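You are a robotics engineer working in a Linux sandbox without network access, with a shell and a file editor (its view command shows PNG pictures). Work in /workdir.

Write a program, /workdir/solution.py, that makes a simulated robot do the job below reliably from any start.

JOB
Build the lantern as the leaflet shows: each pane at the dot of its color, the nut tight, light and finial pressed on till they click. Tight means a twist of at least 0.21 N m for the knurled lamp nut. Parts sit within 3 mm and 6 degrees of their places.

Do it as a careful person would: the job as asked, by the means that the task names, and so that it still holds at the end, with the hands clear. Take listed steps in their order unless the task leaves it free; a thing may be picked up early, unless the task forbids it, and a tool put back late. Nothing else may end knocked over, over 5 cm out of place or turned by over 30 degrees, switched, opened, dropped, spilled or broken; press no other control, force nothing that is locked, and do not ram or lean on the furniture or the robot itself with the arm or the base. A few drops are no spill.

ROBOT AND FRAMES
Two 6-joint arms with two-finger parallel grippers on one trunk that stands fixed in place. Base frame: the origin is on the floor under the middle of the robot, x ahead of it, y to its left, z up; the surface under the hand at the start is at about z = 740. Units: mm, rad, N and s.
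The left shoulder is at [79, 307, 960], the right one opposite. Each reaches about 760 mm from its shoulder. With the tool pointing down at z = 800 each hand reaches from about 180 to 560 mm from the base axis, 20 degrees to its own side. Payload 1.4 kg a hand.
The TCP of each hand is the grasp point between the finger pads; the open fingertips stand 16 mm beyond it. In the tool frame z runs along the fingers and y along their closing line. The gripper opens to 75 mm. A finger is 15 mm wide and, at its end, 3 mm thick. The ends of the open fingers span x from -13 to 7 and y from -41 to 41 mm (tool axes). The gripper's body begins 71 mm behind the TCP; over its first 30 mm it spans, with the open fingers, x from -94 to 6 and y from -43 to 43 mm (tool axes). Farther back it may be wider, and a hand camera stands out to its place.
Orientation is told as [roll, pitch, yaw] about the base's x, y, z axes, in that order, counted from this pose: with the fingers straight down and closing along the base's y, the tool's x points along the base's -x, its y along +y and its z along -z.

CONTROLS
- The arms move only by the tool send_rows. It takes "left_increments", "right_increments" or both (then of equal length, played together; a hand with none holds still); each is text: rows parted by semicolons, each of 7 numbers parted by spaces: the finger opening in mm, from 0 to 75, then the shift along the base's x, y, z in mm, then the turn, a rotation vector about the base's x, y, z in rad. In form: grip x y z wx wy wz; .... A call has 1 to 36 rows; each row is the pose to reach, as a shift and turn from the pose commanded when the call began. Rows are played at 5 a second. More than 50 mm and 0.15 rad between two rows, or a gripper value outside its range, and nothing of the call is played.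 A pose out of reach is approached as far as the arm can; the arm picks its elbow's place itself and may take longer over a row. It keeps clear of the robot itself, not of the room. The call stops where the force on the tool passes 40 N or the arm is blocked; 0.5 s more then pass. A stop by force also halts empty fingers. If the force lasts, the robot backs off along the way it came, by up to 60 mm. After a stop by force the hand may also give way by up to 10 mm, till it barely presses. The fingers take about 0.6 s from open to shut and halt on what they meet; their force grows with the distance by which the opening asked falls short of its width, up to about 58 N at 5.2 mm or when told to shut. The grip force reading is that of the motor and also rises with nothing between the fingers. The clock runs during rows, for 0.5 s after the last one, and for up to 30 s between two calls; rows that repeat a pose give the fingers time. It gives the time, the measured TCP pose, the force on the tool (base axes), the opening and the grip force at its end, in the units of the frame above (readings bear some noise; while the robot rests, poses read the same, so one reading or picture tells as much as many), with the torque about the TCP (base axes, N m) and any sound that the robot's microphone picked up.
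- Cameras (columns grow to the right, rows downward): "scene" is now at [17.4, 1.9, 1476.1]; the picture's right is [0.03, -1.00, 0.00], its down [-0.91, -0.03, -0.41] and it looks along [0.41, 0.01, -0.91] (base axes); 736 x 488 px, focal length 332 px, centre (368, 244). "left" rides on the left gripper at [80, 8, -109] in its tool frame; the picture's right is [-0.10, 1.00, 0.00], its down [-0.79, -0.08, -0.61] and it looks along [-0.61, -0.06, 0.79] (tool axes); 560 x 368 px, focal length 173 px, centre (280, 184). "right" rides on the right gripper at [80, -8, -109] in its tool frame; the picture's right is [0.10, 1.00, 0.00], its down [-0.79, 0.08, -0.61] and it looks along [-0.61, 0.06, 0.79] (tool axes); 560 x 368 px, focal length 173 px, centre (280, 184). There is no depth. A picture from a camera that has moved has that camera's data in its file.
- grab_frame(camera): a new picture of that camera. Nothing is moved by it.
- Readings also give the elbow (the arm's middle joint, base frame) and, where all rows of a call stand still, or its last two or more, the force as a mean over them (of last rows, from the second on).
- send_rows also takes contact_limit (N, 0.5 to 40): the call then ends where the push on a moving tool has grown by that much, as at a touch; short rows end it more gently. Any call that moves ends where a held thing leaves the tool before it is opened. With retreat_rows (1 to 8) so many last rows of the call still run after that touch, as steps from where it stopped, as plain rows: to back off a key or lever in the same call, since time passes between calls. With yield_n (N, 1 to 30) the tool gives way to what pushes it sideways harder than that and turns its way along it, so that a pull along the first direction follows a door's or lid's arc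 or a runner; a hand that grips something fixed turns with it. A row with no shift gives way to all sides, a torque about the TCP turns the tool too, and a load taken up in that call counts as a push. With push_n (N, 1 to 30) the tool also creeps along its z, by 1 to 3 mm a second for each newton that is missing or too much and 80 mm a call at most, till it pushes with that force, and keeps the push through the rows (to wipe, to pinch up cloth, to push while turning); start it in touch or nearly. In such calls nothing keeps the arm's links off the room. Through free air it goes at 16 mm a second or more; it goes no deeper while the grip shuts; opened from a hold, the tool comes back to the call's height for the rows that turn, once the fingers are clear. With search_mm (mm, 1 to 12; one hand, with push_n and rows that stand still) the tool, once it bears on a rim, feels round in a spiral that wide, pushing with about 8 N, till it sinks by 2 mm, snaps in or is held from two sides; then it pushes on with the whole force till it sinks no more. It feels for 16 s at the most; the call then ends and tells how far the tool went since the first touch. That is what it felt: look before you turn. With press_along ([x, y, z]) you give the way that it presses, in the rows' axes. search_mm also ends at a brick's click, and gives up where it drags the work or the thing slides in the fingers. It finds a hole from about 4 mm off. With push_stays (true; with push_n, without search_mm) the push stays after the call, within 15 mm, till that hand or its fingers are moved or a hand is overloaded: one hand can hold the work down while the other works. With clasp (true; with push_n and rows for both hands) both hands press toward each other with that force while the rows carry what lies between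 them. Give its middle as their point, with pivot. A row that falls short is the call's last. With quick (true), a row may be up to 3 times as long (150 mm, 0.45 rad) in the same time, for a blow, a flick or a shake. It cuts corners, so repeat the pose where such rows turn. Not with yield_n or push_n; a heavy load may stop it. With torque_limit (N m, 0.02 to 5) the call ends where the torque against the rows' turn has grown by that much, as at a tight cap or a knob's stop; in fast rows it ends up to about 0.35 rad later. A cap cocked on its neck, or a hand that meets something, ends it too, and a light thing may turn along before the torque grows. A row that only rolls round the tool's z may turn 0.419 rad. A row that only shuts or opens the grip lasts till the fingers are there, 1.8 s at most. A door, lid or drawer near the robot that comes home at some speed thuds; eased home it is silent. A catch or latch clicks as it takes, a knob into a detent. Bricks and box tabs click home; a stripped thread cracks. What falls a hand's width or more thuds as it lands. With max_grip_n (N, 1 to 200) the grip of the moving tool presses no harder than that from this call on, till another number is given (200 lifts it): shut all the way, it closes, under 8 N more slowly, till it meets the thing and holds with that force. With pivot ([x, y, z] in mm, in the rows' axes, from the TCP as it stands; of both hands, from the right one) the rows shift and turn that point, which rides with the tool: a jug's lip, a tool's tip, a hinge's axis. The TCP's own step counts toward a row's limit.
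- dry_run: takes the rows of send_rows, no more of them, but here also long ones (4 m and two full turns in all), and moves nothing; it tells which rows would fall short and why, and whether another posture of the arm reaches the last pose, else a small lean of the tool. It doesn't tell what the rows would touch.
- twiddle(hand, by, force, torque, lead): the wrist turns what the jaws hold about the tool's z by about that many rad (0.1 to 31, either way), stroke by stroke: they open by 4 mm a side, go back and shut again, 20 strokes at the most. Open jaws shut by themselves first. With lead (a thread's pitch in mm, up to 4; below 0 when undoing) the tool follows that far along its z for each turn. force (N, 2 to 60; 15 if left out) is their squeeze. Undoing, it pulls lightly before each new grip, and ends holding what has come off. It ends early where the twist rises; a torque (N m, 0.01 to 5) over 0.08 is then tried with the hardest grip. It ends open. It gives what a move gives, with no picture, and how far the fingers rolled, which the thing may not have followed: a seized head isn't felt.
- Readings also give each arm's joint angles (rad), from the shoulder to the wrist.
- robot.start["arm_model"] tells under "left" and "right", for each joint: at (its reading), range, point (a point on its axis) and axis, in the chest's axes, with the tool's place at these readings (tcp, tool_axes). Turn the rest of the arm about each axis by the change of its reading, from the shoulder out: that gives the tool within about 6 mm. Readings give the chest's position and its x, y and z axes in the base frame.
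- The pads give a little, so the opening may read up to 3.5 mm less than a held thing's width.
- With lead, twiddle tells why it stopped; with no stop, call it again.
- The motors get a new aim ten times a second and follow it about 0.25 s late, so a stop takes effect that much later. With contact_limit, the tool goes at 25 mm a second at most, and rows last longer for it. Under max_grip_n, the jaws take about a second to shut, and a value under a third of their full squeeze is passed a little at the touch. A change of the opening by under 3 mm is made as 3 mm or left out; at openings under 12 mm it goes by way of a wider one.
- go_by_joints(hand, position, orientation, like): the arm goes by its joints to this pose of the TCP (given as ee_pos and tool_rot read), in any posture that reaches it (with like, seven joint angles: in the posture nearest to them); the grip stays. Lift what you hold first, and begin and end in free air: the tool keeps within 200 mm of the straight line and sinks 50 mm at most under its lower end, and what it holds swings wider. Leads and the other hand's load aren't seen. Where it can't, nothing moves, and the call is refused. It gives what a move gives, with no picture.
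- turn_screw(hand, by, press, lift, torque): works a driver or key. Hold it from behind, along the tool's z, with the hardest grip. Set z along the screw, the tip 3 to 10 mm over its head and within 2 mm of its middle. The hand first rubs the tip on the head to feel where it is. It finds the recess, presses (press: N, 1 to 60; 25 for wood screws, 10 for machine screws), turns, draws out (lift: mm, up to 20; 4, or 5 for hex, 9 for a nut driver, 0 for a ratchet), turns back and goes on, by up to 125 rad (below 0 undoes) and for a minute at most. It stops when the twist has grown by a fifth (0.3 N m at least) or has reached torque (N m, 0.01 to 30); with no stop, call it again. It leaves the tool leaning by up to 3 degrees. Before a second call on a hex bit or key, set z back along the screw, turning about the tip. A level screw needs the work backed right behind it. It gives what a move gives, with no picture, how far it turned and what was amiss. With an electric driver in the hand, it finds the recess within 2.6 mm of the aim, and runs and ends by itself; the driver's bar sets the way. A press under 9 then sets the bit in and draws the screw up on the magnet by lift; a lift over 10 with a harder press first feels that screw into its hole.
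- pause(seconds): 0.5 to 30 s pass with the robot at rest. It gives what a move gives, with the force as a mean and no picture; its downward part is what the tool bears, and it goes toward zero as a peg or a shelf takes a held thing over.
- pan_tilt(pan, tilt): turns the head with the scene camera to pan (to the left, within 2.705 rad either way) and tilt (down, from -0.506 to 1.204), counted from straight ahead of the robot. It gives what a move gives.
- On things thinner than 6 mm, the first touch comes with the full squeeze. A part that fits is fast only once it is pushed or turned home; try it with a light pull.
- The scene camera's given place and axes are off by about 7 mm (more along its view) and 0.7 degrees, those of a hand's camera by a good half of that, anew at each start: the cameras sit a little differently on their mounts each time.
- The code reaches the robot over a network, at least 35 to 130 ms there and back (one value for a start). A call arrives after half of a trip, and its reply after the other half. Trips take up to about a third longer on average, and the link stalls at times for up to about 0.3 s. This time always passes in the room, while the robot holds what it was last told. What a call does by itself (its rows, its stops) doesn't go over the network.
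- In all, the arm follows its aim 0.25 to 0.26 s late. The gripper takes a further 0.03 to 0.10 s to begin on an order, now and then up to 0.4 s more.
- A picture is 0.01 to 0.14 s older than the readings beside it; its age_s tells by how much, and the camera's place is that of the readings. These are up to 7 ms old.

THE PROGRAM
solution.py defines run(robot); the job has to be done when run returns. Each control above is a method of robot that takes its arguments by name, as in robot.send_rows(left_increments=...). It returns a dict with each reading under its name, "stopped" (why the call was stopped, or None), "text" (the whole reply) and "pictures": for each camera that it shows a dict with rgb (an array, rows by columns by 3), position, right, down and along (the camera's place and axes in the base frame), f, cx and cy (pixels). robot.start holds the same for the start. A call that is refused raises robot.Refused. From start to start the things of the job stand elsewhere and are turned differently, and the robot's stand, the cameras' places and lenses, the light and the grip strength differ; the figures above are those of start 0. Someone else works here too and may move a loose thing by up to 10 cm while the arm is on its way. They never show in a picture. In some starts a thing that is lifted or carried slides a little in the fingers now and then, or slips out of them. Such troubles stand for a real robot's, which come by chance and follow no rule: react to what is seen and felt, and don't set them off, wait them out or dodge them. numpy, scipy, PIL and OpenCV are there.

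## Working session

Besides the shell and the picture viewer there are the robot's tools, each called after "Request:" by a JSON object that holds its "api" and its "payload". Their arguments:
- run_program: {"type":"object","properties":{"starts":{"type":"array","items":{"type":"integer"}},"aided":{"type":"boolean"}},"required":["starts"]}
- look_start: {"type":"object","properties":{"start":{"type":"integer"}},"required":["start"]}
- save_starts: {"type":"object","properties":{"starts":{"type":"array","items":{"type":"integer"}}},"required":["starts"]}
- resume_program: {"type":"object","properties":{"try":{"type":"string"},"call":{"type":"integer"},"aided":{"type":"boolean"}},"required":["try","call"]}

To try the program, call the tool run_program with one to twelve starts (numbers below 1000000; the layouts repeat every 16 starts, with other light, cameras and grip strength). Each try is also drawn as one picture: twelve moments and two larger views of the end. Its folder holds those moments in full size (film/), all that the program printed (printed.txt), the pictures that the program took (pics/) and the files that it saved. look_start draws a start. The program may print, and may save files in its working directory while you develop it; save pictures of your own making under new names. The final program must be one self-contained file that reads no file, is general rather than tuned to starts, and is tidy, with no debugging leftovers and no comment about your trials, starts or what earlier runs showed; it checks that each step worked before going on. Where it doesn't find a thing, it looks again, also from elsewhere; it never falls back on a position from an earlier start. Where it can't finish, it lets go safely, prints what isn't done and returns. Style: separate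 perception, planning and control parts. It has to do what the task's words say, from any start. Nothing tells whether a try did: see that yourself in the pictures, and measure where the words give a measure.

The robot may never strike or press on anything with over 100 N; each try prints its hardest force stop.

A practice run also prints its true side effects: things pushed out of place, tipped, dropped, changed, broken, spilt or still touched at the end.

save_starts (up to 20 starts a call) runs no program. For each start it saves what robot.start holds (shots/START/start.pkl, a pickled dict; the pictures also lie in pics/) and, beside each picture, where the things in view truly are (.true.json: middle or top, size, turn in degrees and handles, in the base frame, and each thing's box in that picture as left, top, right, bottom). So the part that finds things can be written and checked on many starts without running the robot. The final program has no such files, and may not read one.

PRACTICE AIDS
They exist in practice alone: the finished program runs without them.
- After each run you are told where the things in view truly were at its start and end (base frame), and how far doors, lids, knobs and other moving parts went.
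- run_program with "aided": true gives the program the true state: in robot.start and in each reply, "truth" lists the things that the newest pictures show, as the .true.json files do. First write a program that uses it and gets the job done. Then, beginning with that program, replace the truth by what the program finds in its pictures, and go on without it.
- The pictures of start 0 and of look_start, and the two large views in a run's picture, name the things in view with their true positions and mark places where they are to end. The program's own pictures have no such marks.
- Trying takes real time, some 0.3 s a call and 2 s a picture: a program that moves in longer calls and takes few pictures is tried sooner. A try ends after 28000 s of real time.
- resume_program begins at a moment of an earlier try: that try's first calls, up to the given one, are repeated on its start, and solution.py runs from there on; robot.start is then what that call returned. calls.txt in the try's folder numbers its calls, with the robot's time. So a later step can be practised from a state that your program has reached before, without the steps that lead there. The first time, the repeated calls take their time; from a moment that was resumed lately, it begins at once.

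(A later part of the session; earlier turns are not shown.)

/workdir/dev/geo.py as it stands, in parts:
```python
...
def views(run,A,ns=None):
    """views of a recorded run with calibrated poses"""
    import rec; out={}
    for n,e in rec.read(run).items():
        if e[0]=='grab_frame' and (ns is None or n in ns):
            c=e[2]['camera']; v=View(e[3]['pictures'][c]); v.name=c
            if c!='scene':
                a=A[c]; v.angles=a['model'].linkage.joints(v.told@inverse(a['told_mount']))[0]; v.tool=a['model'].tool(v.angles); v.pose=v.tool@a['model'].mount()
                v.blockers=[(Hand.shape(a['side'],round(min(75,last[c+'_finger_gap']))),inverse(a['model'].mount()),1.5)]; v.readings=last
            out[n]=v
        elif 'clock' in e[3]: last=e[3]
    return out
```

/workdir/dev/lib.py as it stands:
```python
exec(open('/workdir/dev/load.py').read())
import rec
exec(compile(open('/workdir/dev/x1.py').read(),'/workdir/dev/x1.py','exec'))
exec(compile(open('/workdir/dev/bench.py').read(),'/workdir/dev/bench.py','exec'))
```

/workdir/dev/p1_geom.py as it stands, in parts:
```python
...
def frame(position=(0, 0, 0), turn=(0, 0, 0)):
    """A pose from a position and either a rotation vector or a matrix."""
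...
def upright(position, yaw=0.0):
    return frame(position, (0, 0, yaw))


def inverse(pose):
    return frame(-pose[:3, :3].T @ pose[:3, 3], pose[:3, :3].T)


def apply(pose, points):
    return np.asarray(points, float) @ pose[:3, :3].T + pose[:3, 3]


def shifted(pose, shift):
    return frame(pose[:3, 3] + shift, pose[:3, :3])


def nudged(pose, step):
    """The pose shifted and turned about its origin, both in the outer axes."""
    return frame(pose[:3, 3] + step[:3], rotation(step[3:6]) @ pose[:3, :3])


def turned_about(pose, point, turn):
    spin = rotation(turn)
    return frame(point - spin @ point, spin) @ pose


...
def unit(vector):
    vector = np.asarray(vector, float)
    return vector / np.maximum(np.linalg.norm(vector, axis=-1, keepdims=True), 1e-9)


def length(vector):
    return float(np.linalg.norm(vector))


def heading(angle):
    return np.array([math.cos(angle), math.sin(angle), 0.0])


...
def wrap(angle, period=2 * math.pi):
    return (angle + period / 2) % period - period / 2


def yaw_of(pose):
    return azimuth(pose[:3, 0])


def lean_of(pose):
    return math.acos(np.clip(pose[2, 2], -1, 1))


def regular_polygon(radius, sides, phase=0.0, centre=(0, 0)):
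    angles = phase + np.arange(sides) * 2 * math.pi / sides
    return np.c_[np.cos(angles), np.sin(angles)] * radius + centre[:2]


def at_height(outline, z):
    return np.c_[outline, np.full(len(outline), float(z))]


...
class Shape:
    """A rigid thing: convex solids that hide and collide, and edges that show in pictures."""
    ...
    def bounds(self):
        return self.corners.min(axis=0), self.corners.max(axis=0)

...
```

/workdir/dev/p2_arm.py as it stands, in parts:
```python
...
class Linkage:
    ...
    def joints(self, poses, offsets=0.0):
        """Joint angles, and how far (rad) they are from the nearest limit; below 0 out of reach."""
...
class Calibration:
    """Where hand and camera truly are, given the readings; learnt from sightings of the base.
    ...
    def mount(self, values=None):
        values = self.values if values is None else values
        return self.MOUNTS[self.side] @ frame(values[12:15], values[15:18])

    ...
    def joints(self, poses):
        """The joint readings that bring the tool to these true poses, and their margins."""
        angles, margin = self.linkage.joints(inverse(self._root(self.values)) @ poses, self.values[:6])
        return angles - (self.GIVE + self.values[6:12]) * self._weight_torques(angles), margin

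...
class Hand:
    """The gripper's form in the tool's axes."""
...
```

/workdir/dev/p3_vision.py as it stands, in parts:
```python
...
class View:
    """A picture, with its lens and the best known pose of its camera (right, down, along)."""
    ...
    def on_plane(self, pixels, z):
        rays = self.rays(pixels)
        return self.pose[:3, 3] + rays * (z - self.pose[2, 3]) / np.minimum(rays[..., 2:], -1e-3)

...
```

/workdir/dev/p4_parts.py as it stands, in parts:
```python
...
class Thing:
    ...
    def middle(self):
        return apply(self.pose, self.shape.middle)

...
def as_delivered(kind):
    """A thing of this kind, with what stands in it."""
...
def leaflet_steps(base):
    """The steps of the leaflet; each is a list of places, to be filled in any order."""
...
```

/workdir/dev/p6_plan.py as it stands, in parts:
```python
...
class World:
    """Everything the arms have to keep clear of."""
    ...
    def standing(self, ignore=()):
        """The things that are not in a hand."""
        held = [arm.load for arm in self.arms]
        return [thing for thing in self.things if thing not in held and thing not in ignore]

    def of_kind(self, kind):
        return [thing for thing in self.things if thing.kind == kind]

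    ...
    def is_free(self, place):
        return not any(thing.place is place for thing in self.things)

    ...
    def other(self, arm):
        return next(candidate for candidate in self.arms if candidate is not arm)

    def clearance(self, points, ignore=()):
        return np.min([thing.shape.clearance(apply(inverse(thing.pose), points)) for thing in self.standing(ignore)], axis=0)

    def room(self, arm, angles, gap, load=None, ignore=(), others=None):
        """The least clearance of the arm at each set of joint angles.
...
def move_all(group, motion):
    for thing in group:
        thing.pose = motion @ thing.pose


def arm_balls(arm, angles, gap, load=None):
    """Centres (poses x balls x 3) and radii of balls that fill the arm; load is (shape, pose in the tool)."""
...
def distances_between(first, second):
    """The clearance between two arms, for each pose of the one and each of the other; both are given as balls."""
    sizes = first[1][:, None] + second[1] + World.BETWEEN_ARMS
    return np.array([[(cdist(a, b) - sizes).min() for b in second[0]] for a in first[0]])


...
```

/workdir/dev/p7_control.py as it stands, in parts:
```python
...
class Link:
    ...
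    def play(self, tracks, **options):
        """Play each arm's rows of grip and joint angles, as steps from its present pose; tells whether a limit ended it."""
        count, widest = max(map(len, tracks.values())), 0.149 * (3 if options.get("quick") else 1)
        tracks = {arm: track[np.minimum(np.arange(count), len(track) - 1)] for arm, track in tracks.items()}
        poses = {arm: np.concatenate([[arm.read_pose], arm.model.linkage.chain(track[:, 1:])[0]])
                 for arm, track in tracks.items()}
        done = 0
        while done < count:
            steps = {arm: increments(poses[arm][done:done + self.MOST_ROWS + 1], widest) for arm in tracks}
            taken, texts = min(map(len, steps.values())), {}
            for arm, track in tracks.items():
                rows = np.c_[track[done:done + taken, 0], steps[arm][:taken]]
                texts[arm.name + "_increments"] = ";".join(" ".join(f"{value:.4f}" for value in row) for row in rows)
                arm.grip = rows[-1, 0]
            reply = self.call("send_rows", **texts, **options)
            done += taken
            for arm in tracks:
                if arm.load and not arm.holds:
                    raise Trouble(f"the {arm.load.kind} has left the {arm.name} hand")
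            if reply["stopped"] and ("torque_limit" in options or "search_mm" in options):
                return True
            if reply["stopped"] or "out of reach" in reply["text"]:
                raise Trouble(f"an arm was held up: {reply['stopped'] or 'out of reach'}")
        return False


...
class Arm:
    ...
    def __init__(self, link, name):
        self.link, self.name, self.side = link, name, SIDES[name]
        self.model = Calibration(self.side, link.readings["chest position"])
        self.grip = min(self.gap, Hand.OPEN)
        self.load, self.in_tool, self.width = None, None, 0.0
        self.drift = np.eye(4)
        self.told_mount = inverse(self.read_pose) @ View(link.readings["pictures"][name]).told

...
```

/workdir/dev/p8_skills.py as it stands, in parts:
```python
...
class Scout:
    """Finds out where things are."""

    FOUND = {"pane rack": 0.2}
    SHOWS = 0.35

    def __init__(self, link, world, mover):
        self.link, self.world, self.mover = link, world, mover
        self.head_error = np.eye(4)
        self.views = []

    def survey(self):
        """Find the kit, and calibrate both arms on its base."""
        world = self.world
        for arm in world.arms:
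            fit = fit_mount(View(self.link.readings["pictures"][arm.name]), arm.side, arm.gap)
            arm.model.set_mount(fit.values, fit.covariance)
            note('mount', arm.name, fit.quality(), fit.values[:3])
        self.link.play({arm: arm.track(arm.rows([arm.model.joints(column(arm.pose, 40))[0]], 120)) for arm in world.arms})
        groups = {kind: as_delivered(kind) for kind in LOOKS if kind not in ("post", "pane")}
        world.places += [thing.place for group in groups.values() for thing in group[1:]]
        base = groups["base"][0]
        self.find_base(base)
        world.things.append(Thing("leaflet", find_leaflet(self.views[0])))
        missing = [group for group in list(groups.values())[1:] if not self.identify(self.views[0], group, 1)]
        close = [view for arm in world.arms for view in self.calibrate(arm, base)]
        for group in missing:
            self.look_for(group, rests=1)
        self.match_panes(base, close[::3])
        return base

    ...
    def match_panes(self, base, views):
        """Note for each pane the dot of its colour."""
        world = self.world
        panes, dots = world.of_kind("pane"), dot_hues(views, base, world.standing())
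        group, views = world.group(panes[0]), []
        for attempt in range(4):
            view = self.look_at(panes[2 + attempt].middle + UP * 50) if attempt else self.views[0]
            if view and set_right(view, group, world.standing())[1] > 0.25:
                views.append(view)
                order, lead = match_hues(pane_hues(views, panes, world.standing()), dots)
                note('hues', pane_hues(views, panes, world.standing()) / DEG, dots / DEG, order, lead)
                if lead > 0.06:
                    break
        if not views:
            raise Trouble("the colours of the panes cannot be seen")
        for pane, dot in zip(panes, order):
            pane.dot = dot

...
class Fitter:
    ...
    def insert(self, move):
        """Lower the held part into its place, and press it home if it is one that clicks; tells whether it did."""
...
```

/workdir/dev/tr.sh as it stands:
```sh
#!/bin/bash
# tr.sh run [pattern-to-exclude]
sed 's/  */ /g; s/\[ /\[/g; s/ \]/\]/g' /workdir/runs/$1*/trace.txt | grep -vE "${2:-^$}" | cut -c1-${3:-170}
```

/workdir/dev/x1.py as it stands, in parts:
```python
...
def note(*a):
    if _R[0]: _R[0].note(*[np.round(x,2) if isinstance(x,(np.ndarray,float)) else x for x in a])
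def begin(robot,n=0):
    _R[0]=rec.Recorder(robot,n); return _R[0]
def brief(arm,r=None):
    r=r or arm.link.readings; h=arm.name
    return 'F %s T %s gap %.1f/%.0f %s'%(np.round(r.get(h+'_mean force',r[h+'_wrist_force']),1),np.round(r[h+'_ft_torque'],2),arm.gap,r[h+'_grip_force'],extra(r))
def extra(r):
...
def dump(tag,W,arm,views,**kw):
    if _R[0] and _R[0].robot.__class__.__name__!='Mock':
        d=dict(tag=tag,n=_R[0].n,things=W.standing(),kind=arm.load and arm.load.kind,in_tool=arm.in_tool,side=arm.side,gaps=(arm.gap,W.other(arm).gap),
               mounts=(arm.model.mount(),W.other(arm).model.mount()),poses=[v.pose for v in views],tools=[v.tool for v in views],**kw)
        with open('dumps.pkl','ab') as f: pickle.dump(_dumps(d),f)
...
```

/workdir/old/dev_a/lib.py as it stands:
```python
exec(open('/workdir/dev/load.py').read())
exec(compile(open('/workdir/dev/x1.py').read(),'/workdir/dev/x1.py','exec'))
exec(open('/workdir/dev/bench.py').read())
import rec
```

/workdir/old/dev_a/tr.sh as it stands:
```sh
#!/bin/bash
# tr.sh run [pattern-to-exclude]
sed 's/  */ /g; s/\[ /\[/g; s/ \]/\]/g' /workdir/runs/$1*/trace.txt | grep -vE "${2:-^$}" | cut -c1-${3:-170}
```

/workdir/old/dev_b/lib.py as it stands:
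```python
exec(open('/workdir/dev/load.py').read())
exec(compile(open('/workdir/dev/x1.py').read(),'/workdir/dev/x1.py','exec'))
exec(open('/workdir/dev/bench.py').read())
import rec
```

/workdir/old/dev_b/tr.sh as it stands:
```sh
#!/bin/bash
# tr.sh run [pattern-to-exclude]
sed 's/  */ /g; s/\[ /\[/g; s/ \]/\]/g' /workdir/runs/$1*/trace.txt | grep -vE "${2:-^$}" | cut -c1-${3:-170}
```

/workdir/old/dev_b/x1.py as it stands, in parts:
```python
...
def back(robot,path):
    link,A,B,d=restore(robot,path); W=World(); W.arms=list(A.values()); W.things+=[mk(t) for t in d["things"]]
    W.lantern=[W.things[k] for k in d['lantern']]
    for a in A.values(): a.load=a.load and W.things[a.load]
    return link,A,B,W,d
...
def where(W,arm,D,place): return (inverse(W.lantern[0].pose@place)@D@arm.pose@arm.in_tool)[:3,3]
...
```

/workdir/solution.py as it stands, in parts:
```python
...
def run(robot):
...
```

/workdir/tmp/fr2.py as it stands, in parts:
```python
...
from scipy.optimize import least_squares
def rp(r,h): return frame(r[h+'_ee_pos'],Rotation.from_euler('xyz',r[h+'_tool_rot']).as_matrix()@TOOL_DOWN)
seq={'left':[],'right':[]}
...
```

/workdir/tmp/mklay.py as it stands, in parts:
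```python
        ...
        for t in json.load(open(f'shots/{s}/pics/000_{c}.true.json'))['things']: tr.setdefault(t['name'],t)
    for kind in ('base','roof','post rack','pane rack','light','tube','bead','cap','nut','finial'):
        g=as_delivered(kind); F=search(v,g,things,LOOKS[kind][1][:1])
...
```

View /workdir/tmp/m.png

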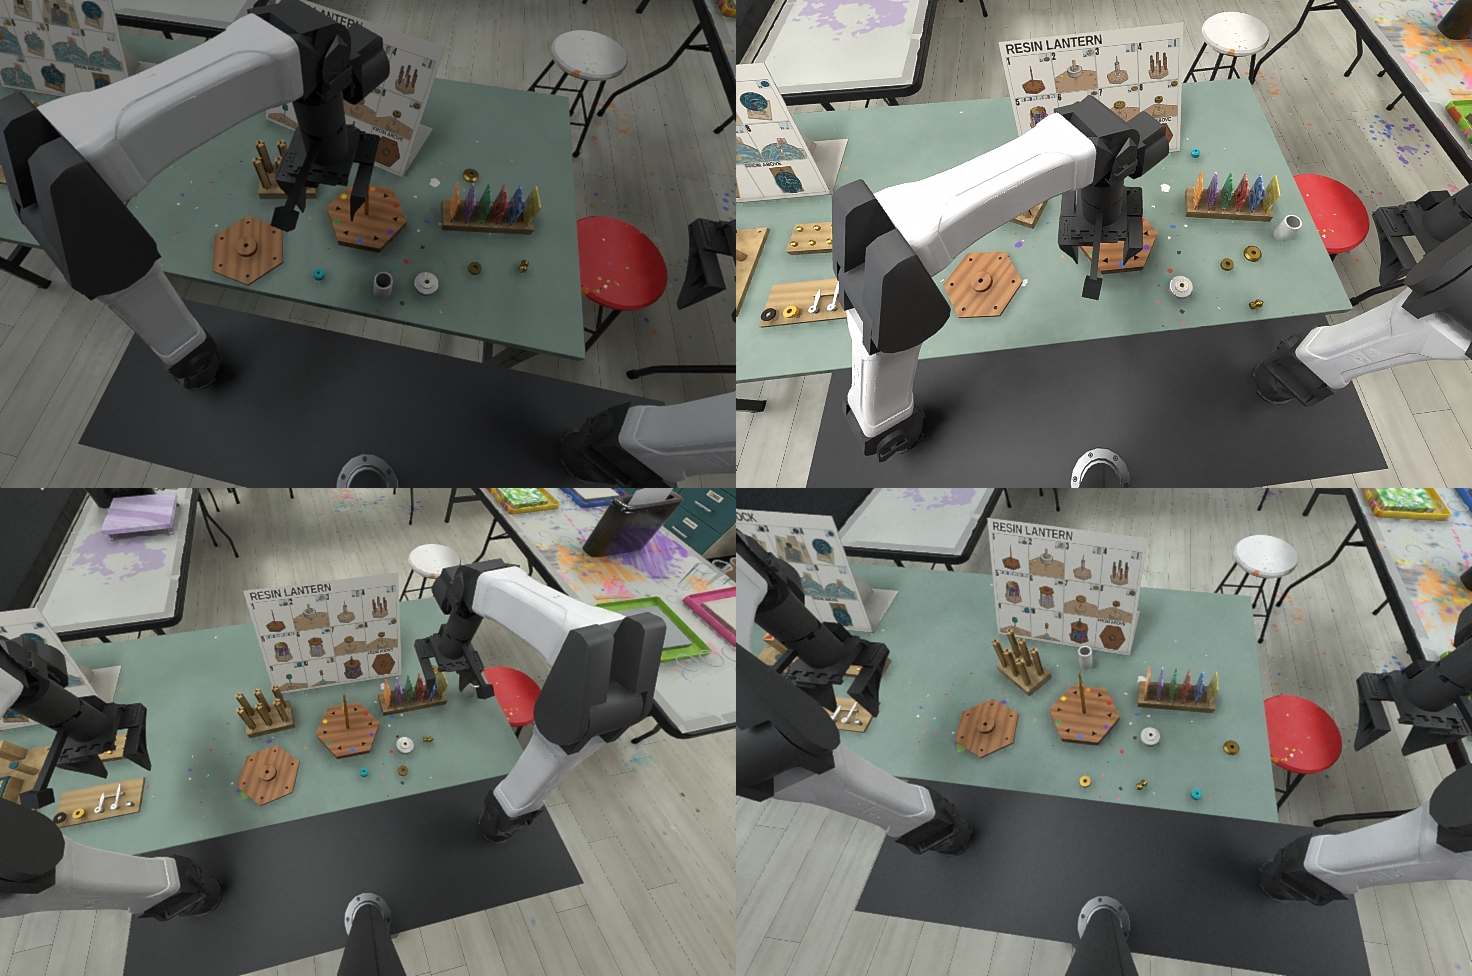

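```bash
cd /workdir; cat > tmp/mklay2.py <<'E'
import sys,json; sys.path.insert(0,'/workdir/dev')
from lib import *
O=pickle.load(open('tmp/layouts.pkl','rb'))
V=lambda s:View(pickle.load(open(f'shots/{s}/start.pkl','rb'))['pictures']['scene'])
rest=LOOKS['finial'][1][0][0]
for s,px in {0:(518,310),1:(427,252),4:(406,297),11:(523,266),12:(520,304)}.items():
    p=V(s).on_plane(np.array(px,float),748); O[s]['finial']=upright((*p[:2],TABLE),s*1.3)@rest@frame((0,0,-15))
O[10]['nut']=upright((195,-240,TABLE))
O[12]['base']=upright((*V(12).on_plane(np.array((380.,238)),764)[:2],764),yaw_of(O[12]['pane rack']))
for s in (11,12):
    tr=[t for c in ('scene','left') for t in json.load(open(f'shots/{s}/pics/000_{c}.true.json'))['things'] if 'post' in t['name']][:6]
    print(s,[t['centre'] for t in tr],tr[0]['yaw'])
    c=np.mean([t['centre'] for t in tr],axis=0); O[s]['post rack']=upright((*c[:2],TABLE),tr[0]['yaw']*DEG)
for s in range(16): print(s,[(k,O[s][k][:2,3].round().tolist(),round(yaw_of(O[s][k])/DEG)) for k in ('base','post rack','pane rack','leaflet')])
pickle.dump(O,open('tmp/layouts.pkl','wb'))
E
python tmp/mklay2.py
cat > dev/mock.py <<'E'
"""dev: kinematic mock of the robot with a flat-shaded renderer"""
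COL={'base':(165,115,80),'roof':(170,120,85),'post rack':(140,110,65),'pane rack':(140,110,65),'light':(225,225,220),'tube':(205,205,205),'post':(150,115,55),
     'cap':(150,120,45),'nut':(140,112,48),'bead':(20,140,150),'finial':(150,120,45),'leaflet':(205,203,195),'stand':(70,70,72),'hand':(38,38,40)}
PANE=[(50,80,200),(50,150,70),(225,130,40),(140,60,190),(200,40,45),(215,190,40)]
def _hull(c): return np.unique(ConvexHull(c).equations.round(5),axis=0),c
def _disc(c,r,z,n=16,phase=0): return _hull(np.vstack([at_height(regular_polygon(r,n,phase,c),z+d) for d in(-.08,.08)]))
@functools.lru_cache(None)
def _solids(shape,kind):
    out=[(_hull(h),None) for h in shape.hulls]; dark=(30,22,15)
    if kind=='base':
        for k in range(6):
            a=(30+60*k)*DEG; out+=[(_disc(heading(a)*POST_RING,8.25,0,3,a+math.pi),dark),(_disc(heading(60*k*DEG)*DOT_RING,6.4,0),PANE[k])]
    if kind=='roof':
        out+=[(_disc(c,3.8,z),dark) for c in regular_polygon(POST_RING,6) for z in(0,7.5)]+[(_disc((0,0),5.2,z),dark) for z in(0,22)]
    if kind in('light','tube','cap','nut','bead'):
        out+=[(_disc((0,0),{'tube':15.5,'bead':3.1}.get(kind,5.1),z),dark) for z in(0,shape.bounds[1][2])]
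    if kind=='finial': out.append((_disc((0,0),3,0),dark))
    return out
TABLETOP=Shape().box((100,-560,700),(800,900,740)); ROD=(150,120,60)
def render(cam,f,w,h,items,rng,S=1.5):
    W,H=int(w*S),int(h*S); F=f*S; Z=np.full((H,W),1e6,np.float32); I=np.full((H,W,3),(150,150,140),np.float32)
    X=((np.arange(W)+.5-W/2)/F).astype(np.float32); Y=((np.arange(H)+.5-H/2)/F).astype(np.float32); back=inverse(cam); light=unit((0.35,0.45,0.8))
    for shape,kind,pose,col in items:
        T=back@pose
        for i,((pl,c),c2) in enumerate(_solids(shape,kind)):
            loc=apply(T,c)
            if loc[:,2].max()<5: continue
            if loc[:,2].min()>3:
                px=loc[:,:2]/loc[:,2:]*F+(W/2,H/2); lo=np.maximum(px.min(0).astype(int)-1,0); hi=np.minimum(px.max(0).astype(int)+2,(W,H))
            elif kind in('table','leaflet','stand'): lo,hi=(0,0),(W,H)
            else: continue
            if hi[0]<=lo[0] or hi[1]<=lo[1]: continue
            n=(pl[:,:3]@T[:3,:3].T); d=pl[:,3]-n@T[:3,3]; n=n.astype(np.float32); x=X[lo[0]:hi[0]][None]; y=Y[lo[1]:hi[1]][:,None]
            if (d<=0).all(): continue
            # inverse depth
            en=np.full((y.size,x.size),1e6,np.float32); lv=np.zeros_like(en); idx=np.zeros(en.shape,np.int8)
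            for k in range(len(d)):
                q=(n[k,0]*x+n[k,2])+n[k,1]*y; q*=np.float32(-1/(d[k] or 1e-6))
                if d[k]>0: m=q<en; np.minimum(en,q,out=en); idx[m]=k
                else: np.maximum(lv,q,out=lv)
            z=Z[lo[1]:hi[1],lo[0]:hi[0]]; m=(en>lv)&(en*z>1)
            nw=pl[:,:3]@pose[:3,:3].T; sh=(0.62+0.38*(nw@light)/0.8*np.where(nw@light>0,1,0.5))
            cc=ROD if kind=='base' and 0<i<3 else c2 or col
            z[m]=1/en[m]; I[lo[1]:hi[1],lo[0]:hi[0]][m]=(sh[:,None]*cc)[idx[m]]
    I=cv2.GaussianBlur(cv2.resize(I,(w,h),interpolation=cv2.INTER_AREA),(0,0),0.5)
    return (I+rng.normal(0,1.5,I.shape)).clip(0,255).astype(np.uint8)
class Mock:
    class Refused(Exception): pass
    def __init__(s,lay,seed=0,events=None,out=None):
        s.rng=rng=np.random.default_rng(lay+100*seed); st=pickle.load(open(f'/workdir/shots/{lay}/start.pkl','rb')); L=pickle.load(open('/workdir/tmp/layouts.pkl','rb'))[lay]
        s.st=st; s.arms={}; s.clock=0; s.events=events or (lambda m,what,a:None); s.pics=0; s.calls=0; s.cpu=0; s.out=out; s.problems=[]; s.last=time.process_time()
        for n,side in SIDES.items():
            a=type('A',(),{})(); a.name=n; a.side=side; a.model=Calibration(side,st['chest position']); a.model.values=rng.normal(size=24)*Calibration.SPREAD*np.r_[[.8]*18,[.3]*6]
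            a.cmd=frame(st[n+'_ee_pos'],Rotation.from_euler('xyz',st[n+'_tool_rot']).as_matrix()@TOOL_DOWN); a.read=a.cmd.copy(); a.angles=a.model.linkage.joints(a.read)[0]
            a.gap=75.; a.load=None; a.in_tool=None; a.force=0; a.torque=0; a.carried=None; a.turn=None; s.arms[n]=a
        s.W=W=World(list(s.arms.values()))
        for kind,P in L.items():
            g=as_delivered(kind); move_all(g,P); W.things+=g; W.places+=[t.place for t in g[1:]]
        for t,d in zip(W.of_kind('pane'),rng.permutation(6)): t.dot=int(d)
        s.base=W.of_kind('base')[0]; s.steps=leaflet_steps(s.base); W.places+=[p for ps in s.steps for p in ps]; s.nut=0.; s.home={id(t):t.pose.copy() for t in W.things}
        s.head=View(st['pictures']['scene']).told; s.pan,s.tilt=st['head pan, tilt']; s.head0=(s.head,s.pan,s.tilt); s.head_err=np.r_[rng.normal(size=3)*(3,3,6),rng.normal(size=3)*0.007]
        s.heard=False; s.start=s.reply(); s.start['pictures']={c:s.picture(c) for c in('scene','left','right')}
    def say(s,*a):
        s.problems.append(' '.join(map(str,a))); note('MOCK',*a)
    def tool(s,a): return a.model.tool(a.angles)
    def picture(s,c):
        items=[(TABLETOP,'table',np.eye(4),(125,158,140))]+[(t.shape,t.kind,t.pose,PANE[t.dot] if t.kind=='pane' else COL[t.kind]) for t in s.W.things]
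        items+=[(Hand.shape(a.side,round(a.gap)),'hand',s.tool(a),COL['hand']) for a in s.arms.values()]
        if c=='scene': told=s.head; true=nudged(told,s.head_err); f,w,h=s.st['pictures']['scene']['f'],736,488
        else:
            a=s.arms[c]; told=a.read@Calibration.MOUNTS[a.side]; true=s.tool(a)@a.model.mount(); f,w,h=173.,560,368
        s.pics+=1; rgb=render(true,f,w,h,items,s.rng)
        if s.out: cv2.imwrite(f'{s.out}/{s.calls:04d}_{c}.png',rgb[...,::-1])
        return dict(rgb=rgb,position=told[:3,3],right=told[:3,0],down=told[:3,1],along=told[:3,2],f=f,cx=w/2,cy=h/2)
    def enter(s):
        d=time.process_time()-s.last; s.cpu+=d; s.clock+=d+0.1; s.calls+=1; s.events(s,'call',None)
    def reply(s,stopped=None,text=''):
        r={'stopped':stopped,'text':text+('\nheard: snap' if s.heard else ''),'clock':round(s.clock,1),'chest position':s.st['chest position'],'pictures':{}}; s.heard=False
        for n,a in s.arms.items():
            r.update({n+'_ee_pos':a.read[:3,3].round(1).tolist(),n+'_tool_rot':Rotation.from_matrix(a.read[:3,:3]@TOOL_DOWN).as_euler('xyz').round(3).tolist(),
                      n+'_wrist_force':[0,0,3+a.force],n+'_ft_torque':[0,0,a.torque],n+'_finger_gap':a.gap,n+'_grip_force':0})
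        s.last=time.process_time(); return r
    def grab_frame(s,camera):
        s.enter(); p=s.picture(camera); r=s.reply(); r['pictures'][camera]=p; return r
    def pan_tilt(s,pan,tilt):
        s.enter(); H,p0,t0=s.head0; H=turned_about(H,H[:3,3],UP*-p0); H=turned_about(H,H[:3,3],np.array([0,tilt-t0,0])); s.head=turned_about(H,H[:3,3],UP*pan); s.clock+=1; return s.reply()
    def place_of(s,t,P,reach=7):
        for p in s.W.places:
            if p.kind==t.kind and s.W.is_free(p):
                o=apply(P,p.tip)-apply(p.pose,p.tip)
                if length(o[:2])<reach and lean_of(P)<0.3: return p,o
        return None,None
    def support(s,a,T,search,force):
        """shift that contact gives the tool"""
        t=a.load; P=T@a.in_tool; p,o=s.place_of(t,P,12); old=apply(t.pose,p.tip)[2]-apply(p.pose,p.tip)[2] if p else 0
        if p is None or o[2]>p.entry and old>p.entry-1:
            a.inside=None; low=apply(P,t.shape.corners)[:,2].min(); return UP*max(0,TABLE-low)
        tol=HANDLING[t.kind].tolerance+0.7
        if getattr(a,'inside',None) is not p and length(o[:2])>(4.5 if search else tol): return UP*max(0,p.entry-o[2])
        a.inside=p; snap=HANDLING[t.kind].snap; floor=0
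        if snap and not getattr(t,'snapped',False):
            if (snap*.8-o[2])*2.5>12: t.snapped=True; s.heard=True
            else: floor=snap*.8
        return np.r_[-o[:2],max(0,floor-o[2])]
    def grip(s,a,g):
        T=s.tool(a)
        if a.load or a.turn is not None:
            if g>a.gap+1:
                t,a.load,a.carried,a.turn=a.load,None,None,None
                if t: s.drop(t)
                a.gap=g
            return
        if g<a.gap:
            for t in s.W.standing():
                if t.kind in HANDLING:
                    loc=apply(inverse(T)@t.pose,t.shape.corners); pad=apply(inverse(t.pose)@T,np.array([(x,y,z) for x in(-5,0,5) for y in np.arange(-a.gap/2,a.gap/2,.5) for z in(4,9,14)]))
                    ins=t.shape.clearance(pad)<0
                    if ins.any():
                        y=apply(inverse(T)@t.pose,pad[ins])[:,1]; w=np.ptp(y)+.5
                        if w>g:
                            a.gap=w-1; c=(y.max()+y.min())/2
                            if abs(c)>3: s.say('off-centre grip',t.kind,round(c,1))
                            if t.kind=='nut' and t.place: a.turn=yaw_of(T); return
                            if getattr(t,'snapped',0): s.say('regrip of snapped',t.kind)
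                            a.inside=t.place; t.place=None; a.load=t; a.in_tool=shifted(inverse(T)@t.pose,(0,-c,0)); t.pose=T@a.in_tool; a.carried=(t.shape,a.in_tool); a.since=s.calls; return
        a.gap=g
    def drop(s,t,scatter=0):
        p,o=s.place_of(t,t.pose,3)
        if p and o[2]<p.entry+1:
            n=HANDLING[t.kind].turns; e=wrap(yaw_of(t.pose)-yaw_of(p.pose),2*math.pi/n) if n<24 else 0
            if abs(e)>5*DEG: s.say('turned',t.kind,e/DEG)
            snap=HANDLING[t.kind].snap
            t.pose=upright(p.pose[:3,3]+UP*(snap*.8 if snap and not getattr(t,'snapped',0) else 0),yaw_of(t.pose)-e); t.place=p
        else:
            low=apply(t.pose,t.shape.corners)[:,2].min()
            if low>TABLE+4: s.say('dropped',t.kind,t.pose[:3,3].round())
            if low>TABLE+4 or t.kind in('post','pane','finial') and lean_of(t.pose)<1:
                rest=upright((0,0,0),s.rng.uniform(-3,3))@LOOKS[t.kind][1][0][0]
                for k in range(500):
                    c=np.r_[t.middle[:2]+s.rng.normal(size=2)*(scatter+k),TABLE]; t2=shifted(rest,c-apply(rest,t.shape.middle)*(1,1,0))
                    if s.W.clearance(apply(t2,t.shape.corners),[t]).min()>4: break
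                t.pose=t2
            else:
                if lean_of(t.pose)<0.3: t.pose=upright(t.pose[:3,3],yaw_of(t.pose))
                t.pose=shifted(t.pose,UP*(TABLE-apply(t.pose,t.shape.corners)[:,2].min()))
    def send_rows(s,left_increments=None,right_increments=None,push_n=None,press_along=None,search_mm=None,torque_limit=None,quick=False,max_grip_n=None,contact_limit=None):
        s.enter(); R={n:np.array([r.split() for r in t.split(';')],float) for n,t in(('left',left_increments),('right',right_increments)) if t}
        k=3 if quick else 1; N=len(list(R.values())[0]); stopped=None; text=''
        for r in R.values():
            d=np.diff(np.vstack([np.zeros(7),r]),axis=0)
            if len(r)!=N or N>36 or np.linalg.norm(d[:,1:4],axis=1).max()>50*k or np.linalg.norm(d[:,4:],axis=1).max()>.15*k or r[:,0].min()<0 or r[:,0].max()>75:
                s.say('refused',np.linalg.norm(d[:,1:4],axis=1).max(),np.linalg.norm(d[:,4:],axis=1).max()); raise s.Refused('rows')
        C={n:s.arms[n].cmd.copy() for n in R}; creep=0; worst={}; noise={n:np.r_[s.rng.normal(size=3)*.3,0,0,0]*(np.abs(R[n][:,1:]).max()>1e-3) for n in R}
        for i in range(N):
            s.clock+=.2
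            for n,r in R.items():
                a=s.arms[n]
                if abs(r[i,0]-a.gap)>1:
                    if i==0 and np.abs(r[0,1:]).max()<1e-3: s.clock+=.6
                    s.grip(a,r[i,0])
                if push_n and a.turn is None: creep+=3.2*(1+1.5*(i==N-1))
                a.cmd=nudged(C[n],r[i,1:]+np.r_[np.array(press_along or (0,0,0))*creep,0,0,0]); read=nudged(a.cmd,noise[n]); ang,m=a.model.linkage.joints(read)
                if m<-0.03: s.say('out of reach',n,m.round(2)); text='out of reach'; continue
                T=a.model.tool(ang); a.force=0; a.torque=0
                if a.load:
                    sh=s.support(a,T,search_mm,push_n)
                    if length(sh)>0:
                        read=shifted(read,sh); ang=a.model.linkage.joints(read)[0]; T=a.model.tool(ang); a.force=sh[2]*2.5
                        if push_n and sh[2]>0: a.cmd=read.copy(); creep-=sh[2]; a.force=push_n
                        if a.force>40: s.say('force',a.force); stopped='force'
                    a.load.pose=T@a.in_tool
                a.read,a.angles=read,ang
                if a.turn is not None:
                    nut=s.W.of_kind('nut')[0]; d=wrap(a.turn-yaw_of(T)); a.turn=yaw_of(T); s.nut+=d; full=2*math.pi*(THREAD_START-NUT_SEAT)
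                    nut.pose=shifted(nut.place.pose,-UP*min(s.nut,full)/2/math.pi); a.torque=max(0,s.nut-full)/DEG*0.004; s.tq=a.torque
                    if torque_limit and a.torque>torque_limit: stopped='torque'
                s.events(s,'row',a)
            for n in R:
                a=s.arms[n]; ig=[a.load] if a.load else [t for t in s.W.standing() if a.turn is not None and t.kind=='nut']
                rm=s.W.room(a,a.angles,a.gap,ignore=ig,others=World.NOBODY)[0]
                if a.load and not s.place_of(a.load,a.load.pose,12)[0]:
                    pts=apply(a.load.pose,a.load.shape.corners); rm=min(rm,s.W.clearance(pts).min())
                o=s.W.other(a); rm2=distances_between(arm_balls(a,a.angles,a.gap,a.carried),arm_balls(o,o.angles,o.gap,o.carried)).min()+25
                if min(rm,rm2)<worst.get(n,(0,))[0]: worst[n]=(round(min(rm,rm2),1),'arms' if rm2<rm else 'thing',i,s.tool(a)[:3,3].round())
            if stopped: break
        for n,w in worst.items():
            if w[0]<-1: s.say('collision',n,*w)
        s.clock+=.5; return s.reply(stopped,text)
    def verdict(s):
        bad=[p.kind for ps in s.steps for p in ps if not any(t.place is p and t.dot==p.dot and (getattr(t,'snapped',0) or not HANDLING[t.kind].snap) for t in s.W.things)]
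        return 'missing %s tq %.2f clock %.0f cpu %.0f calls %d pics %d problems %d %s'%(bad,getattr(s,'tq',0),s.clock,s.cpu,s.calls,s.pics,len(s.problems),s.problems[:6])
E
cat > dev/mrun.py <<'E'
import sys,os; sys.path.insert(0,'/workdir/dev')
os.environ['OMP_NUM_THREADS']=os.environ['OPENBLAS_NUM_THREADS']='1'
from lib import *
exec(compile(open('/workdir/dev/mock.py').read(),'/workdir/dev/mock.py','exec'))
import lib,contextlib
lib.note=note
EV={}
exec(open('/workdir/dev/events.py').read())
mode=sys.argv[1]
for lay in sys.argv[2:]:
    lay,seed=(list(map(int,lay.split(':')))+[0])[:2]
    d=f'/workdir/runs/m{mode}{lay:02d}_{seed}'; os.makedirs(d,exist_ok=True); os.chdir(d); t0=time.time()
    for f in glob.glob('*.png'): os.remove(f)
    m=Mock(lay,seed,EV[mode](lay,seed),d if os.environ.get('PICS') else None); r=begin(m); r.f=open(os.devnull,'wb')
    with open('printed.txt','w') as f, contextlib.redirect_stdout(f):
        try: run(r)
        except Exception: traceback.print_exc()
    print(lay,m.verdict(),'wall %.0f'%(time.time()-t0),[l.strip() for l in open('printed.txt') if not l.startswith('done')],flush=True)
E
cat > dev/events.py <<'E'
EV['n']=lambda lay,seed:None
E
mkdir -p mruns; sed -i "s#/workdir/runs/m{mode}#/workdir/mruns/{mode}#" dev/mrun.py
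sed -i 's/if lead > 0.06:/if lead > 0.2:/' dev/p8_skills.py
PICS=1 timeout 570 python dev/mrun.py n 0
```

```text
11 [[491.0, 360.0, 807.0], [501.0, 313.0, 807.0], [512.0, 266.0, 807.0], [537.0, 370.0, 807.0], [548.0, 323.0, 807.0], [559.0, 277.0, 807.0]] -77.0
12 [[541.0, 204.0, 807.0], [519.0, 160.0, 807.0], [498.0, 117.0, 807.0], [584.0, 182.0, 807.0], [562.0, 139.0, 807.0], [541.0, 96.0, 807.0]] -116.0
0 [('base', [367.0, 5.0], 0), ('post rack', [452.0, 203.0], -76), ('pane rack', [436.0, -222.0], 12), ('leaflet', [602.0, -62.0], -18)]
1 [('base', [419.0, -35.0], 1), ('post rack', [505.0, 191.0], -86), ('pane rack', [492.0, -253.0], 1), ('leaflet', [594.0, -30.0], 0)]
2 [('base', [422.0, 19.0], 0), ('post rack', [515.0, 224.0], -99), ('pane rack', [455.0, -240.0], 18), ('leaflet', [642.0, 2.0], -2)]
3 [('base', [418.0, 63.0], 0), ('post rack', [494.0, 322.0], -78), ('pane rack', [531.0, -220.0], 19), ('leaflet', [666.0, 130.0], -7)]
4 [('base', [416.0, 114.0], 0), ('post rack', [536.0, 313.0], 55), ('pane rack', [510.0, -130.0], 1), ('leaflet', [658.0, 218.0], -2)]
5 [('base', [413.0, 23.0], 0), ('post rack', [564.0, 158.0], -88), ('pane rack', [521.0, -236.0], 3), ('leaflet', [650.0, -30.0], 2)]
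6 [('base', [419.0, 7.0], 0), ('post rack', [523.0, 221.0], 126), ('pane rack', [527.0, -255.0], 177), ('leaflet', [674.0, 58.0], 0)]
7 [('base', [417.0, 9.0], 1), ('post rack', [542.0, 240.0], -83), ('pane rack', [474.0, -248.0], 3), ('leaflet', [634.0, 2.0], 5)]
8 [('base', [405.0, 60.0], 0), ('post rack', [526.0, 288.0], -103), ('pane rack', [436.0, -222.0], 1), ('leaflet', [610.0, 122.0], 0)]
9 [('base', [415.0, -40.0], 60), ('post rack', [492.0, 215.0], -105), ('pane rack', [495.0, -284.0], 0), ('leaflet', [666.0, 34.0], -5)]
10 [('base', [362.0, -94.0], 0), ('post rack', [474.0, 126.0], -115), ('pane rack', [504.0, -323.0], 11), ('leaflet', [626.0, -158.0], -2)]
11 [('base', [463.0, 113.0], 0), ('post rack', [525.0, 318.0], -77), ('pane rack', [528.0, -163.0], -172), ('leaflet', [650.0, 242.0], -15)]
12 [('base', [406.0, -81.0], 169), ('post rack', [541.0, 150.0], -116), ('pane rack', [483.0, -374.0], 169), ('leaflet', [578.0, -142.0], 35)]
13 [('base', [366.0, 103.0], 0), ('post rack', [459.0, 308.0], -118), ('pane rack', [467.0, -131.0], 166), ('leaflet', [634.0, 2.0], 15)]
14 [('base', [414.0, 56.0], 0), ('post rack', [513.0, 291.0], -97), ('pane rack', [544.0, -178.0], 169), ('leaflet', [626.0, 162.0], 5)]
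15 [('base', [412.0, -31.0], 1), ('post rack', [487.0, 209.0], -91), ('pane rack', [493.0, -274.0], 0), ('leaflet', [642.0, 106.0], -10)]
0 missing [] tq 0.31 clock 880 cpu 39 calls 460 pics 197 problems 1 ['collision left -3.5 thing 13 [390.  59. 847.]'] wall 65 ['the lantern is built']
```

```bash
cd /workdir; sed -i 's#/workdir/runs/\$1\*/trace.txt#$(ls -d /workdir/runs/$1*/trace.txt /workdir/mruns/$1*/trace.txt 2>/dev/null)#' dev/tr.sh; dev/tr.sh n00 'settle|fit|cal |measure' 150 | head -150
```

```text
[0] mount left 0.78 [-3.92 -0.56 -3.62]
[0] mount right 0.8 [-1.94 -1. 2.99]
[1] go [('left', 1, 8), ('right', 1, 9)]
[4] search base [0.78, 0.77, 0.77, 0.11] [369.71 -1.22 764.]
[4] search roof [0.68, 0.68, 0.15, 0.13] [262.17 243.95 740.]
[4] search post rack [0.53, 0.52, 0.41, 0.24] [455.48 197.03 740.]
[4] search pane rack [0.58, 0.58, 0.57, 0.38] [436.93 -228.22 740.]
[4] search light [0.18, 0.15, 0.09, 0.03] [331.07 -185.5 740.]
[4] search tube [0.35, 0.14, 0.12, 0.04] [517.25 -381.03 740.]
[4] search cap [0.59, 0.14, 0.05] [240.59 -110.16 740.]
[4] search nut [0.65, 0.14] [241.51 -188.92 740.]
[4] search bead [0.56] [398.92 -381.42 740.]
[4] search finial [0.32, 0.26, 0.25, 0.15] [207.56 -332.94 748.]
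[4] go [('left', 1, 14)]
[6] go [('left', 1, 10)]
[8] go [('left', 1, 17)]
[10] go [('left', 1, 11)]
[12] go [('left', 1, 10)]
[14] go [('left', 1, 10)]
[16] go [('left', 1, 7)]
[18] go [('left', 1, 12)]
[20] go [('left', 1, 12)]
[22] go [('left', 1, 7)]
[24] go [('left', 1, 15), ('right', 1, 14)]
[26] go [('right', 1, 10)]
[28] go [('right', 1, 17)]
[30] go [('right', 1, 11)]
[32] go [('right', 1, 10)]
[34] go [('right', 1, 10)]
[36] go [('right', 1, 7)]
[38] go [('right', 1, 12)]
[40] go [('right', 1, 12)]
[42] go [('right', 1, 7)]
[44] search light [0.18, 0.09] [331.07 -185.5 740.]
[44] go [('right', 1, 12)]
[46] search light [] 
[46] go [('right', 2, 18)]
[48] search light [0.46] [325.55 -182.06 740.]
[48] hues [-51.23 100.56 -75.13 49.8 7.79 -142.92] [-142.34 -51.87 49.68 7.35 -75.15 101.23] [1 5 4 2 3 0] 0.34
[48] MOVE light left 0.83 tilt 55.0 from [325.55 -182.06 740.] to [368.83 -1.19 764.] clock 77.5
[48] go [('right', 1, 13), ('left', 2, 30)]
[50] aim light 0.77 [136] [-0.56 -1. -0.55 0. 0. 0.]
[52] aim light 0.69 [136] [-0.18 0.27 0.35 -0. -0. 0.]
[54] shut [-0.07 -0.09 0.2] F [0. 0. 4.2] T [0 0 0] gap 48.0/0 
[55] go [('right', 1, 14), ('left', 2, 28)]
[61] align [0.35 -0.2 -0.04] [-0.13 -0.05 0.02]
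[64] sank [0.32 -0.4 16.76] F [0. 0. 3.] T [0 0 0] gap 48.0/0 
[64] press 21.76 F [0. 0. 3.] T [0 0 0] gap 48.0/0 
[65] press 21.17 F [0. 0. 5.7] T [0 0 0] gap 48.0/0 
[66] press 21.17 F [0. 0. 11.5] T [0 0 0] gap 48.0/0 
[67] heard: snap
[67] press 15.69 F [0. 0. 3.] T [0 0 0] gap 48.0/0 | heard: snap
[70] seat light True 2 0.81 [0.18 -0.32 -0.26 0.01 0.01 0.]
[70] MOVE tube right 0.06 tilt 60.0 from [517.25 -381.03 740.] to [368.85 -1.12 780.] clock 123.2
[70] go [('right', 1, 20)]
[72] aim tube 0.72 [132] [-0.67 1.01 0.23 -0. 0. -0.]
[74] aim tube 0.62 [80] [-0.43 -0.1 0.27 -0. 0. -0.]
[76] shut [-0.47 -0.03 -0.11] F [0. 0. 3.2] T [0 0 0] gap 36.5/0 
[77] go [('left', 2, 13), ('right', 2, 23)]
[83] align [-0.16 0.55 0.29] [-0. -0.06 -0.01]
[87] sank [0.13 0. 0.26] F [0. 0. 6.] T [0 0 0] gap 36.5/0 
[90] seat tube False 2 0.81 [0.01 0.16 -0.09 0. -0. -0.]
[90] MOVE post right 0.63 tilt 40.0 from [443.86 144.64 763.3] to [428.05 -35.47 764.] clock 163.1
[90] go [('left', 1, 12), ('right', 2, 25)]
[92] aim post 0.51 [795] [0.17 0.09 -0.35 -0. 0. -0.]
[92] own 0.59 [148] [0.04 -0.03 0.05 -0. -0. -0.]
[94] aim post 0.45 [703] [0.11 0.01 -0.13 0. -0. 0.]
[94] own 0.55 [148] [0.01 0. 0.02 0. -0. -0.01]
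[96] shut [-0.17 -0.59 0.11] F [0. 0. 3.5] T [0 0 0] gap 18.0/0 
[97] go [('right', 2, 22), ('left', 2, 16)]
[104] align [-0.09 0.27 -0.1] [-0.09 -0.03 0.12]
[105] sank [0.03 -0.26 -0.06] F [0. 0. 6.] T [0 0 0] gap 18.0/0 
[108] seat post False 2 0.65 [-0.02 -0.17 -0.05 0. 0. -0.]
[108] MOVE post left 0.46 tilt 35.0 from [467.45 249.5 763.3] to [369.71 66.81 764.] clock 194.0
[108] go [('left', 3, 17)]
[110] aim post 0.54 [540] [0.15 0.31 -0.07 -0. 0. -0.]
[110] own 0.7 [57] [0.07 0.12 -0.02 0. -0. -0.]
[112] aim post 0.56 [537] [0.11 0.03 0.03 0. -0. -0.]
[112] own 0.68 [47] [0.08 0.08 -0.05 0. 0. -0.]
[114] shut [-0.02 -0.22 0.09] F [0. 0. 3.9] T [0 0 0] gap 18.0/0 
[115] go [('right', 2, 16), ('left', 2, 27)]
[123] align [0.36 -0.22 -0.2] [-0.15 0.01 0.01]
[124] sank [0.02 -0.32 -0.02] F [0. 0. 6.] T [0 0 0] gap 18.0/0 
[127] seat post False 2 0.44 [0.02 -0.01 -0.13 0. -0. -0.]
[127] MOVE post left 0.44 tilt 35.0 from [421.11 238.26 763.3] to [309.99 -34.47 764.] clock 226.3
[127] go [('left', 2, 23)]
[129] aim post 0.55 [529] [-0.1 -0.05 -0.05 -0. 0. -0.]
[129] own 0.55 [109] [0.03 -0.01 0.03 -0. -0. 0.]
[131] aim post 0.54 [455] [0.18 0.06 -0.03 -0. -0. -0.]
[131] own 0.51 [108] [-0.07 0. 0.01 0. -0. 0.]
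[133] shut [-0.35 0.06 0.7] F [0. 0. 4.1] T [0 0 0] gap 18.5/0 
[134] go [('right', 2, 11), ('left', 3, 31)]
[142] align [0.09 0.25 -0.05] [-0.35 -0.16 0.01]
[144] sank [0.05 -0.11 0.12] F [0. 0. 6.] T [0 0 0] gap 18.5/0 
[147] seat post False 2 0.5 [-0.06 0.03 0.1 -0. -0. -0.]
[147] MOVE post left 0.44 tilt 20.0 from [490.79 156.54 763.3] to [428.34 32.38 764.] clock 261.9
[147] go [('left', 2, 22)]
[149] aim post 0.55 [428] [-0.19 -0.04 -0.01 -0. 0. 0.]
[149] own 0.58 [110] [0.2 0.07 -0.01 0. -0. 0.]
[151] aim post 0.59 [417] [0.03 -0.01 0.02 -0. -0. -0.]
[151] own 0.6 [109] [-0.04 -0.17 0.01 -0. 0. 0.]
[153] shut [0.58 -0.68 1.12] F [0. 0. 4.4] T [0 0 0] gap 18.0/0 
[154] go [('right', 1, 8), ('left', 2, 15)]
[160] align [0.18 0.27 -0.7] [-0.07 0.01 -0.13]
[161] sank [-0.06 -0.09 -0.07] F [0. 0. 6.] T [0 0 0] gap 18.0/0 
[164] seat post False 2 0.53 [0. 0.01 0.03 0. 0. -0.]
[164] MOVE post left 0.41 tilt 35.0 from [479.08 203.06 763.3] to [310.39 33.63 764.] clock 288.2
[164] go [('left', 2, 24)]
[166] aim post 0.66 [218] [0.09 0.2 -0.04 -0. 0. 0.]
[166] own 0.71 [57] [0.06 0.12 -0.01 0. -0. -0.]
[168] aim post 0.66 [239] [0.05 -0.04 0.01 -0. -0. -0.]
[168] own 0.64 [46] [-0.04 0.07 -0.05 0. 0. -0.]
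[170] shut [0.64 0.41 0.05] F [0. 0. 3.3] T [0 0 0] gap 18.0/0 
[171] go [('right', 1, 15), ('left', 3, 35)]
[177] align [0.14 0.17 -0.26] [-0.17 0.17 0.03]
[178] sank [-0.06 -0.13 -0.01] F [0. 0. 6.] T [0 0 0] gap 18.0/0 
[181] seat post False 2 0.45 [-0.03 -0.01 0.15 -0. 0. -0.01]
[181] MOVE post left 0.23 tilt 35.0 from [432.64 191.64 763.3] to [368.24 -68.98 764.] clock 319.4
[181] go [('left', 2, 30)]
[183] aim post 0.72 [226] [-0.11 -0.04 0.05 -0. -0. 0.]
[183] own 0.56 [109] [0.11 -0.01 0.05 -0. -0. 0.]
[185] aim post 0.69 [225] [0.18 -0. -0.09 0. 0. -0.]
[185] own 0.51 [108] [0.16 0.14 -0.02 0. -0. -0.]
[187] shut [-0.54 -0.08 0.44] F [0. 0. 3.1] T [0 0 0] gap 18.0/0 
[188] go [('right', 2, 8), ('left', 2, 22)]
[195] align [0.03 -0.54 -0.4] [-0.03 -0.04 0.03]
[196] sank [0.05 -0.14 -0.06] F [0. 0. 6.] T [0 0 0] gap 18.0/0 
[199] seat post False 2 0.49 [-0. 0.01 -0.11 0. 0. -0.01]
[199] MOVE pane left 2.3 tilt 50.0 from [419.88 -144.95 746.] to [398.88 49.8 764.] clock 350.7
[199] go [('right', 1, 19), ('left', 2, 18)]
[201] aim pane 0.8 [693] [-0.26 0.28 -0.04 -0. -0. -0.]
[201] own 0.9 [113] [-0.07 -0.1 0.08 -0. -0. -0.]
[203] aim pane 0.83 [671] [0.09 -0.02 -0.01 0. -0. 0.]
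[203] own 0.59 [113] [-0.14 0.09 -0.12 0. 0. 0.]
[205] shut [1.32 0.77 0.32] F [0. 0. 4.2] T [0 0 0] gap 3.0/0 
[206] go [('left', 2, 23), ('right', 1, 16)]
[212] align [0.43 0.09 -0.29] [-0.05 -0.15 0.]
[214] MOCK collision left -3.5 thing 13 [390. 59. 847.]
[214] sank [0.44 -0.16 -0.07] F [0. 0. 6.] T [0 0 0] gap 3.0/0 
[217] seat pane False 2 0.86 [0.03 0.05 -0.04 -0. -0. -0.01]
[217] MOVE pane right 0.85 tilt 35.0 from [426.45 -178.02 746.] to [339.03 -51.78 764.] clock 384.5
[217] go [('right', 1, 14)]
[219] aim pane 0.79 [635] [-0.21 -0.25 0.16 -0. -0. 0.]
[219] own 0.71 [113] [-0.16 -0.1 -0.05 -0. 0. 0.]
[221] aim pane 0.79 [641] [-0.03 -0.02 0.04 -0. -0. 0.]
[221] own 0.71 [113] [0.01 -0. 0.06 -0. 0. -0.]
[223] shut [-0.2 -0.58 0.21] F [0. 0. 3.7] T [0 0 0] gap 3.0/0 
[224] go [('left', 1, 3), ('right', 2, 26)]
[230] align [0.26 0.11 0.3] [0.02 -0.09 -0.07]
[232] sank [-0.07 -0.11 -0.03] F [0. 0. 6.] T [0 0 0] gap 3.0/0 
```

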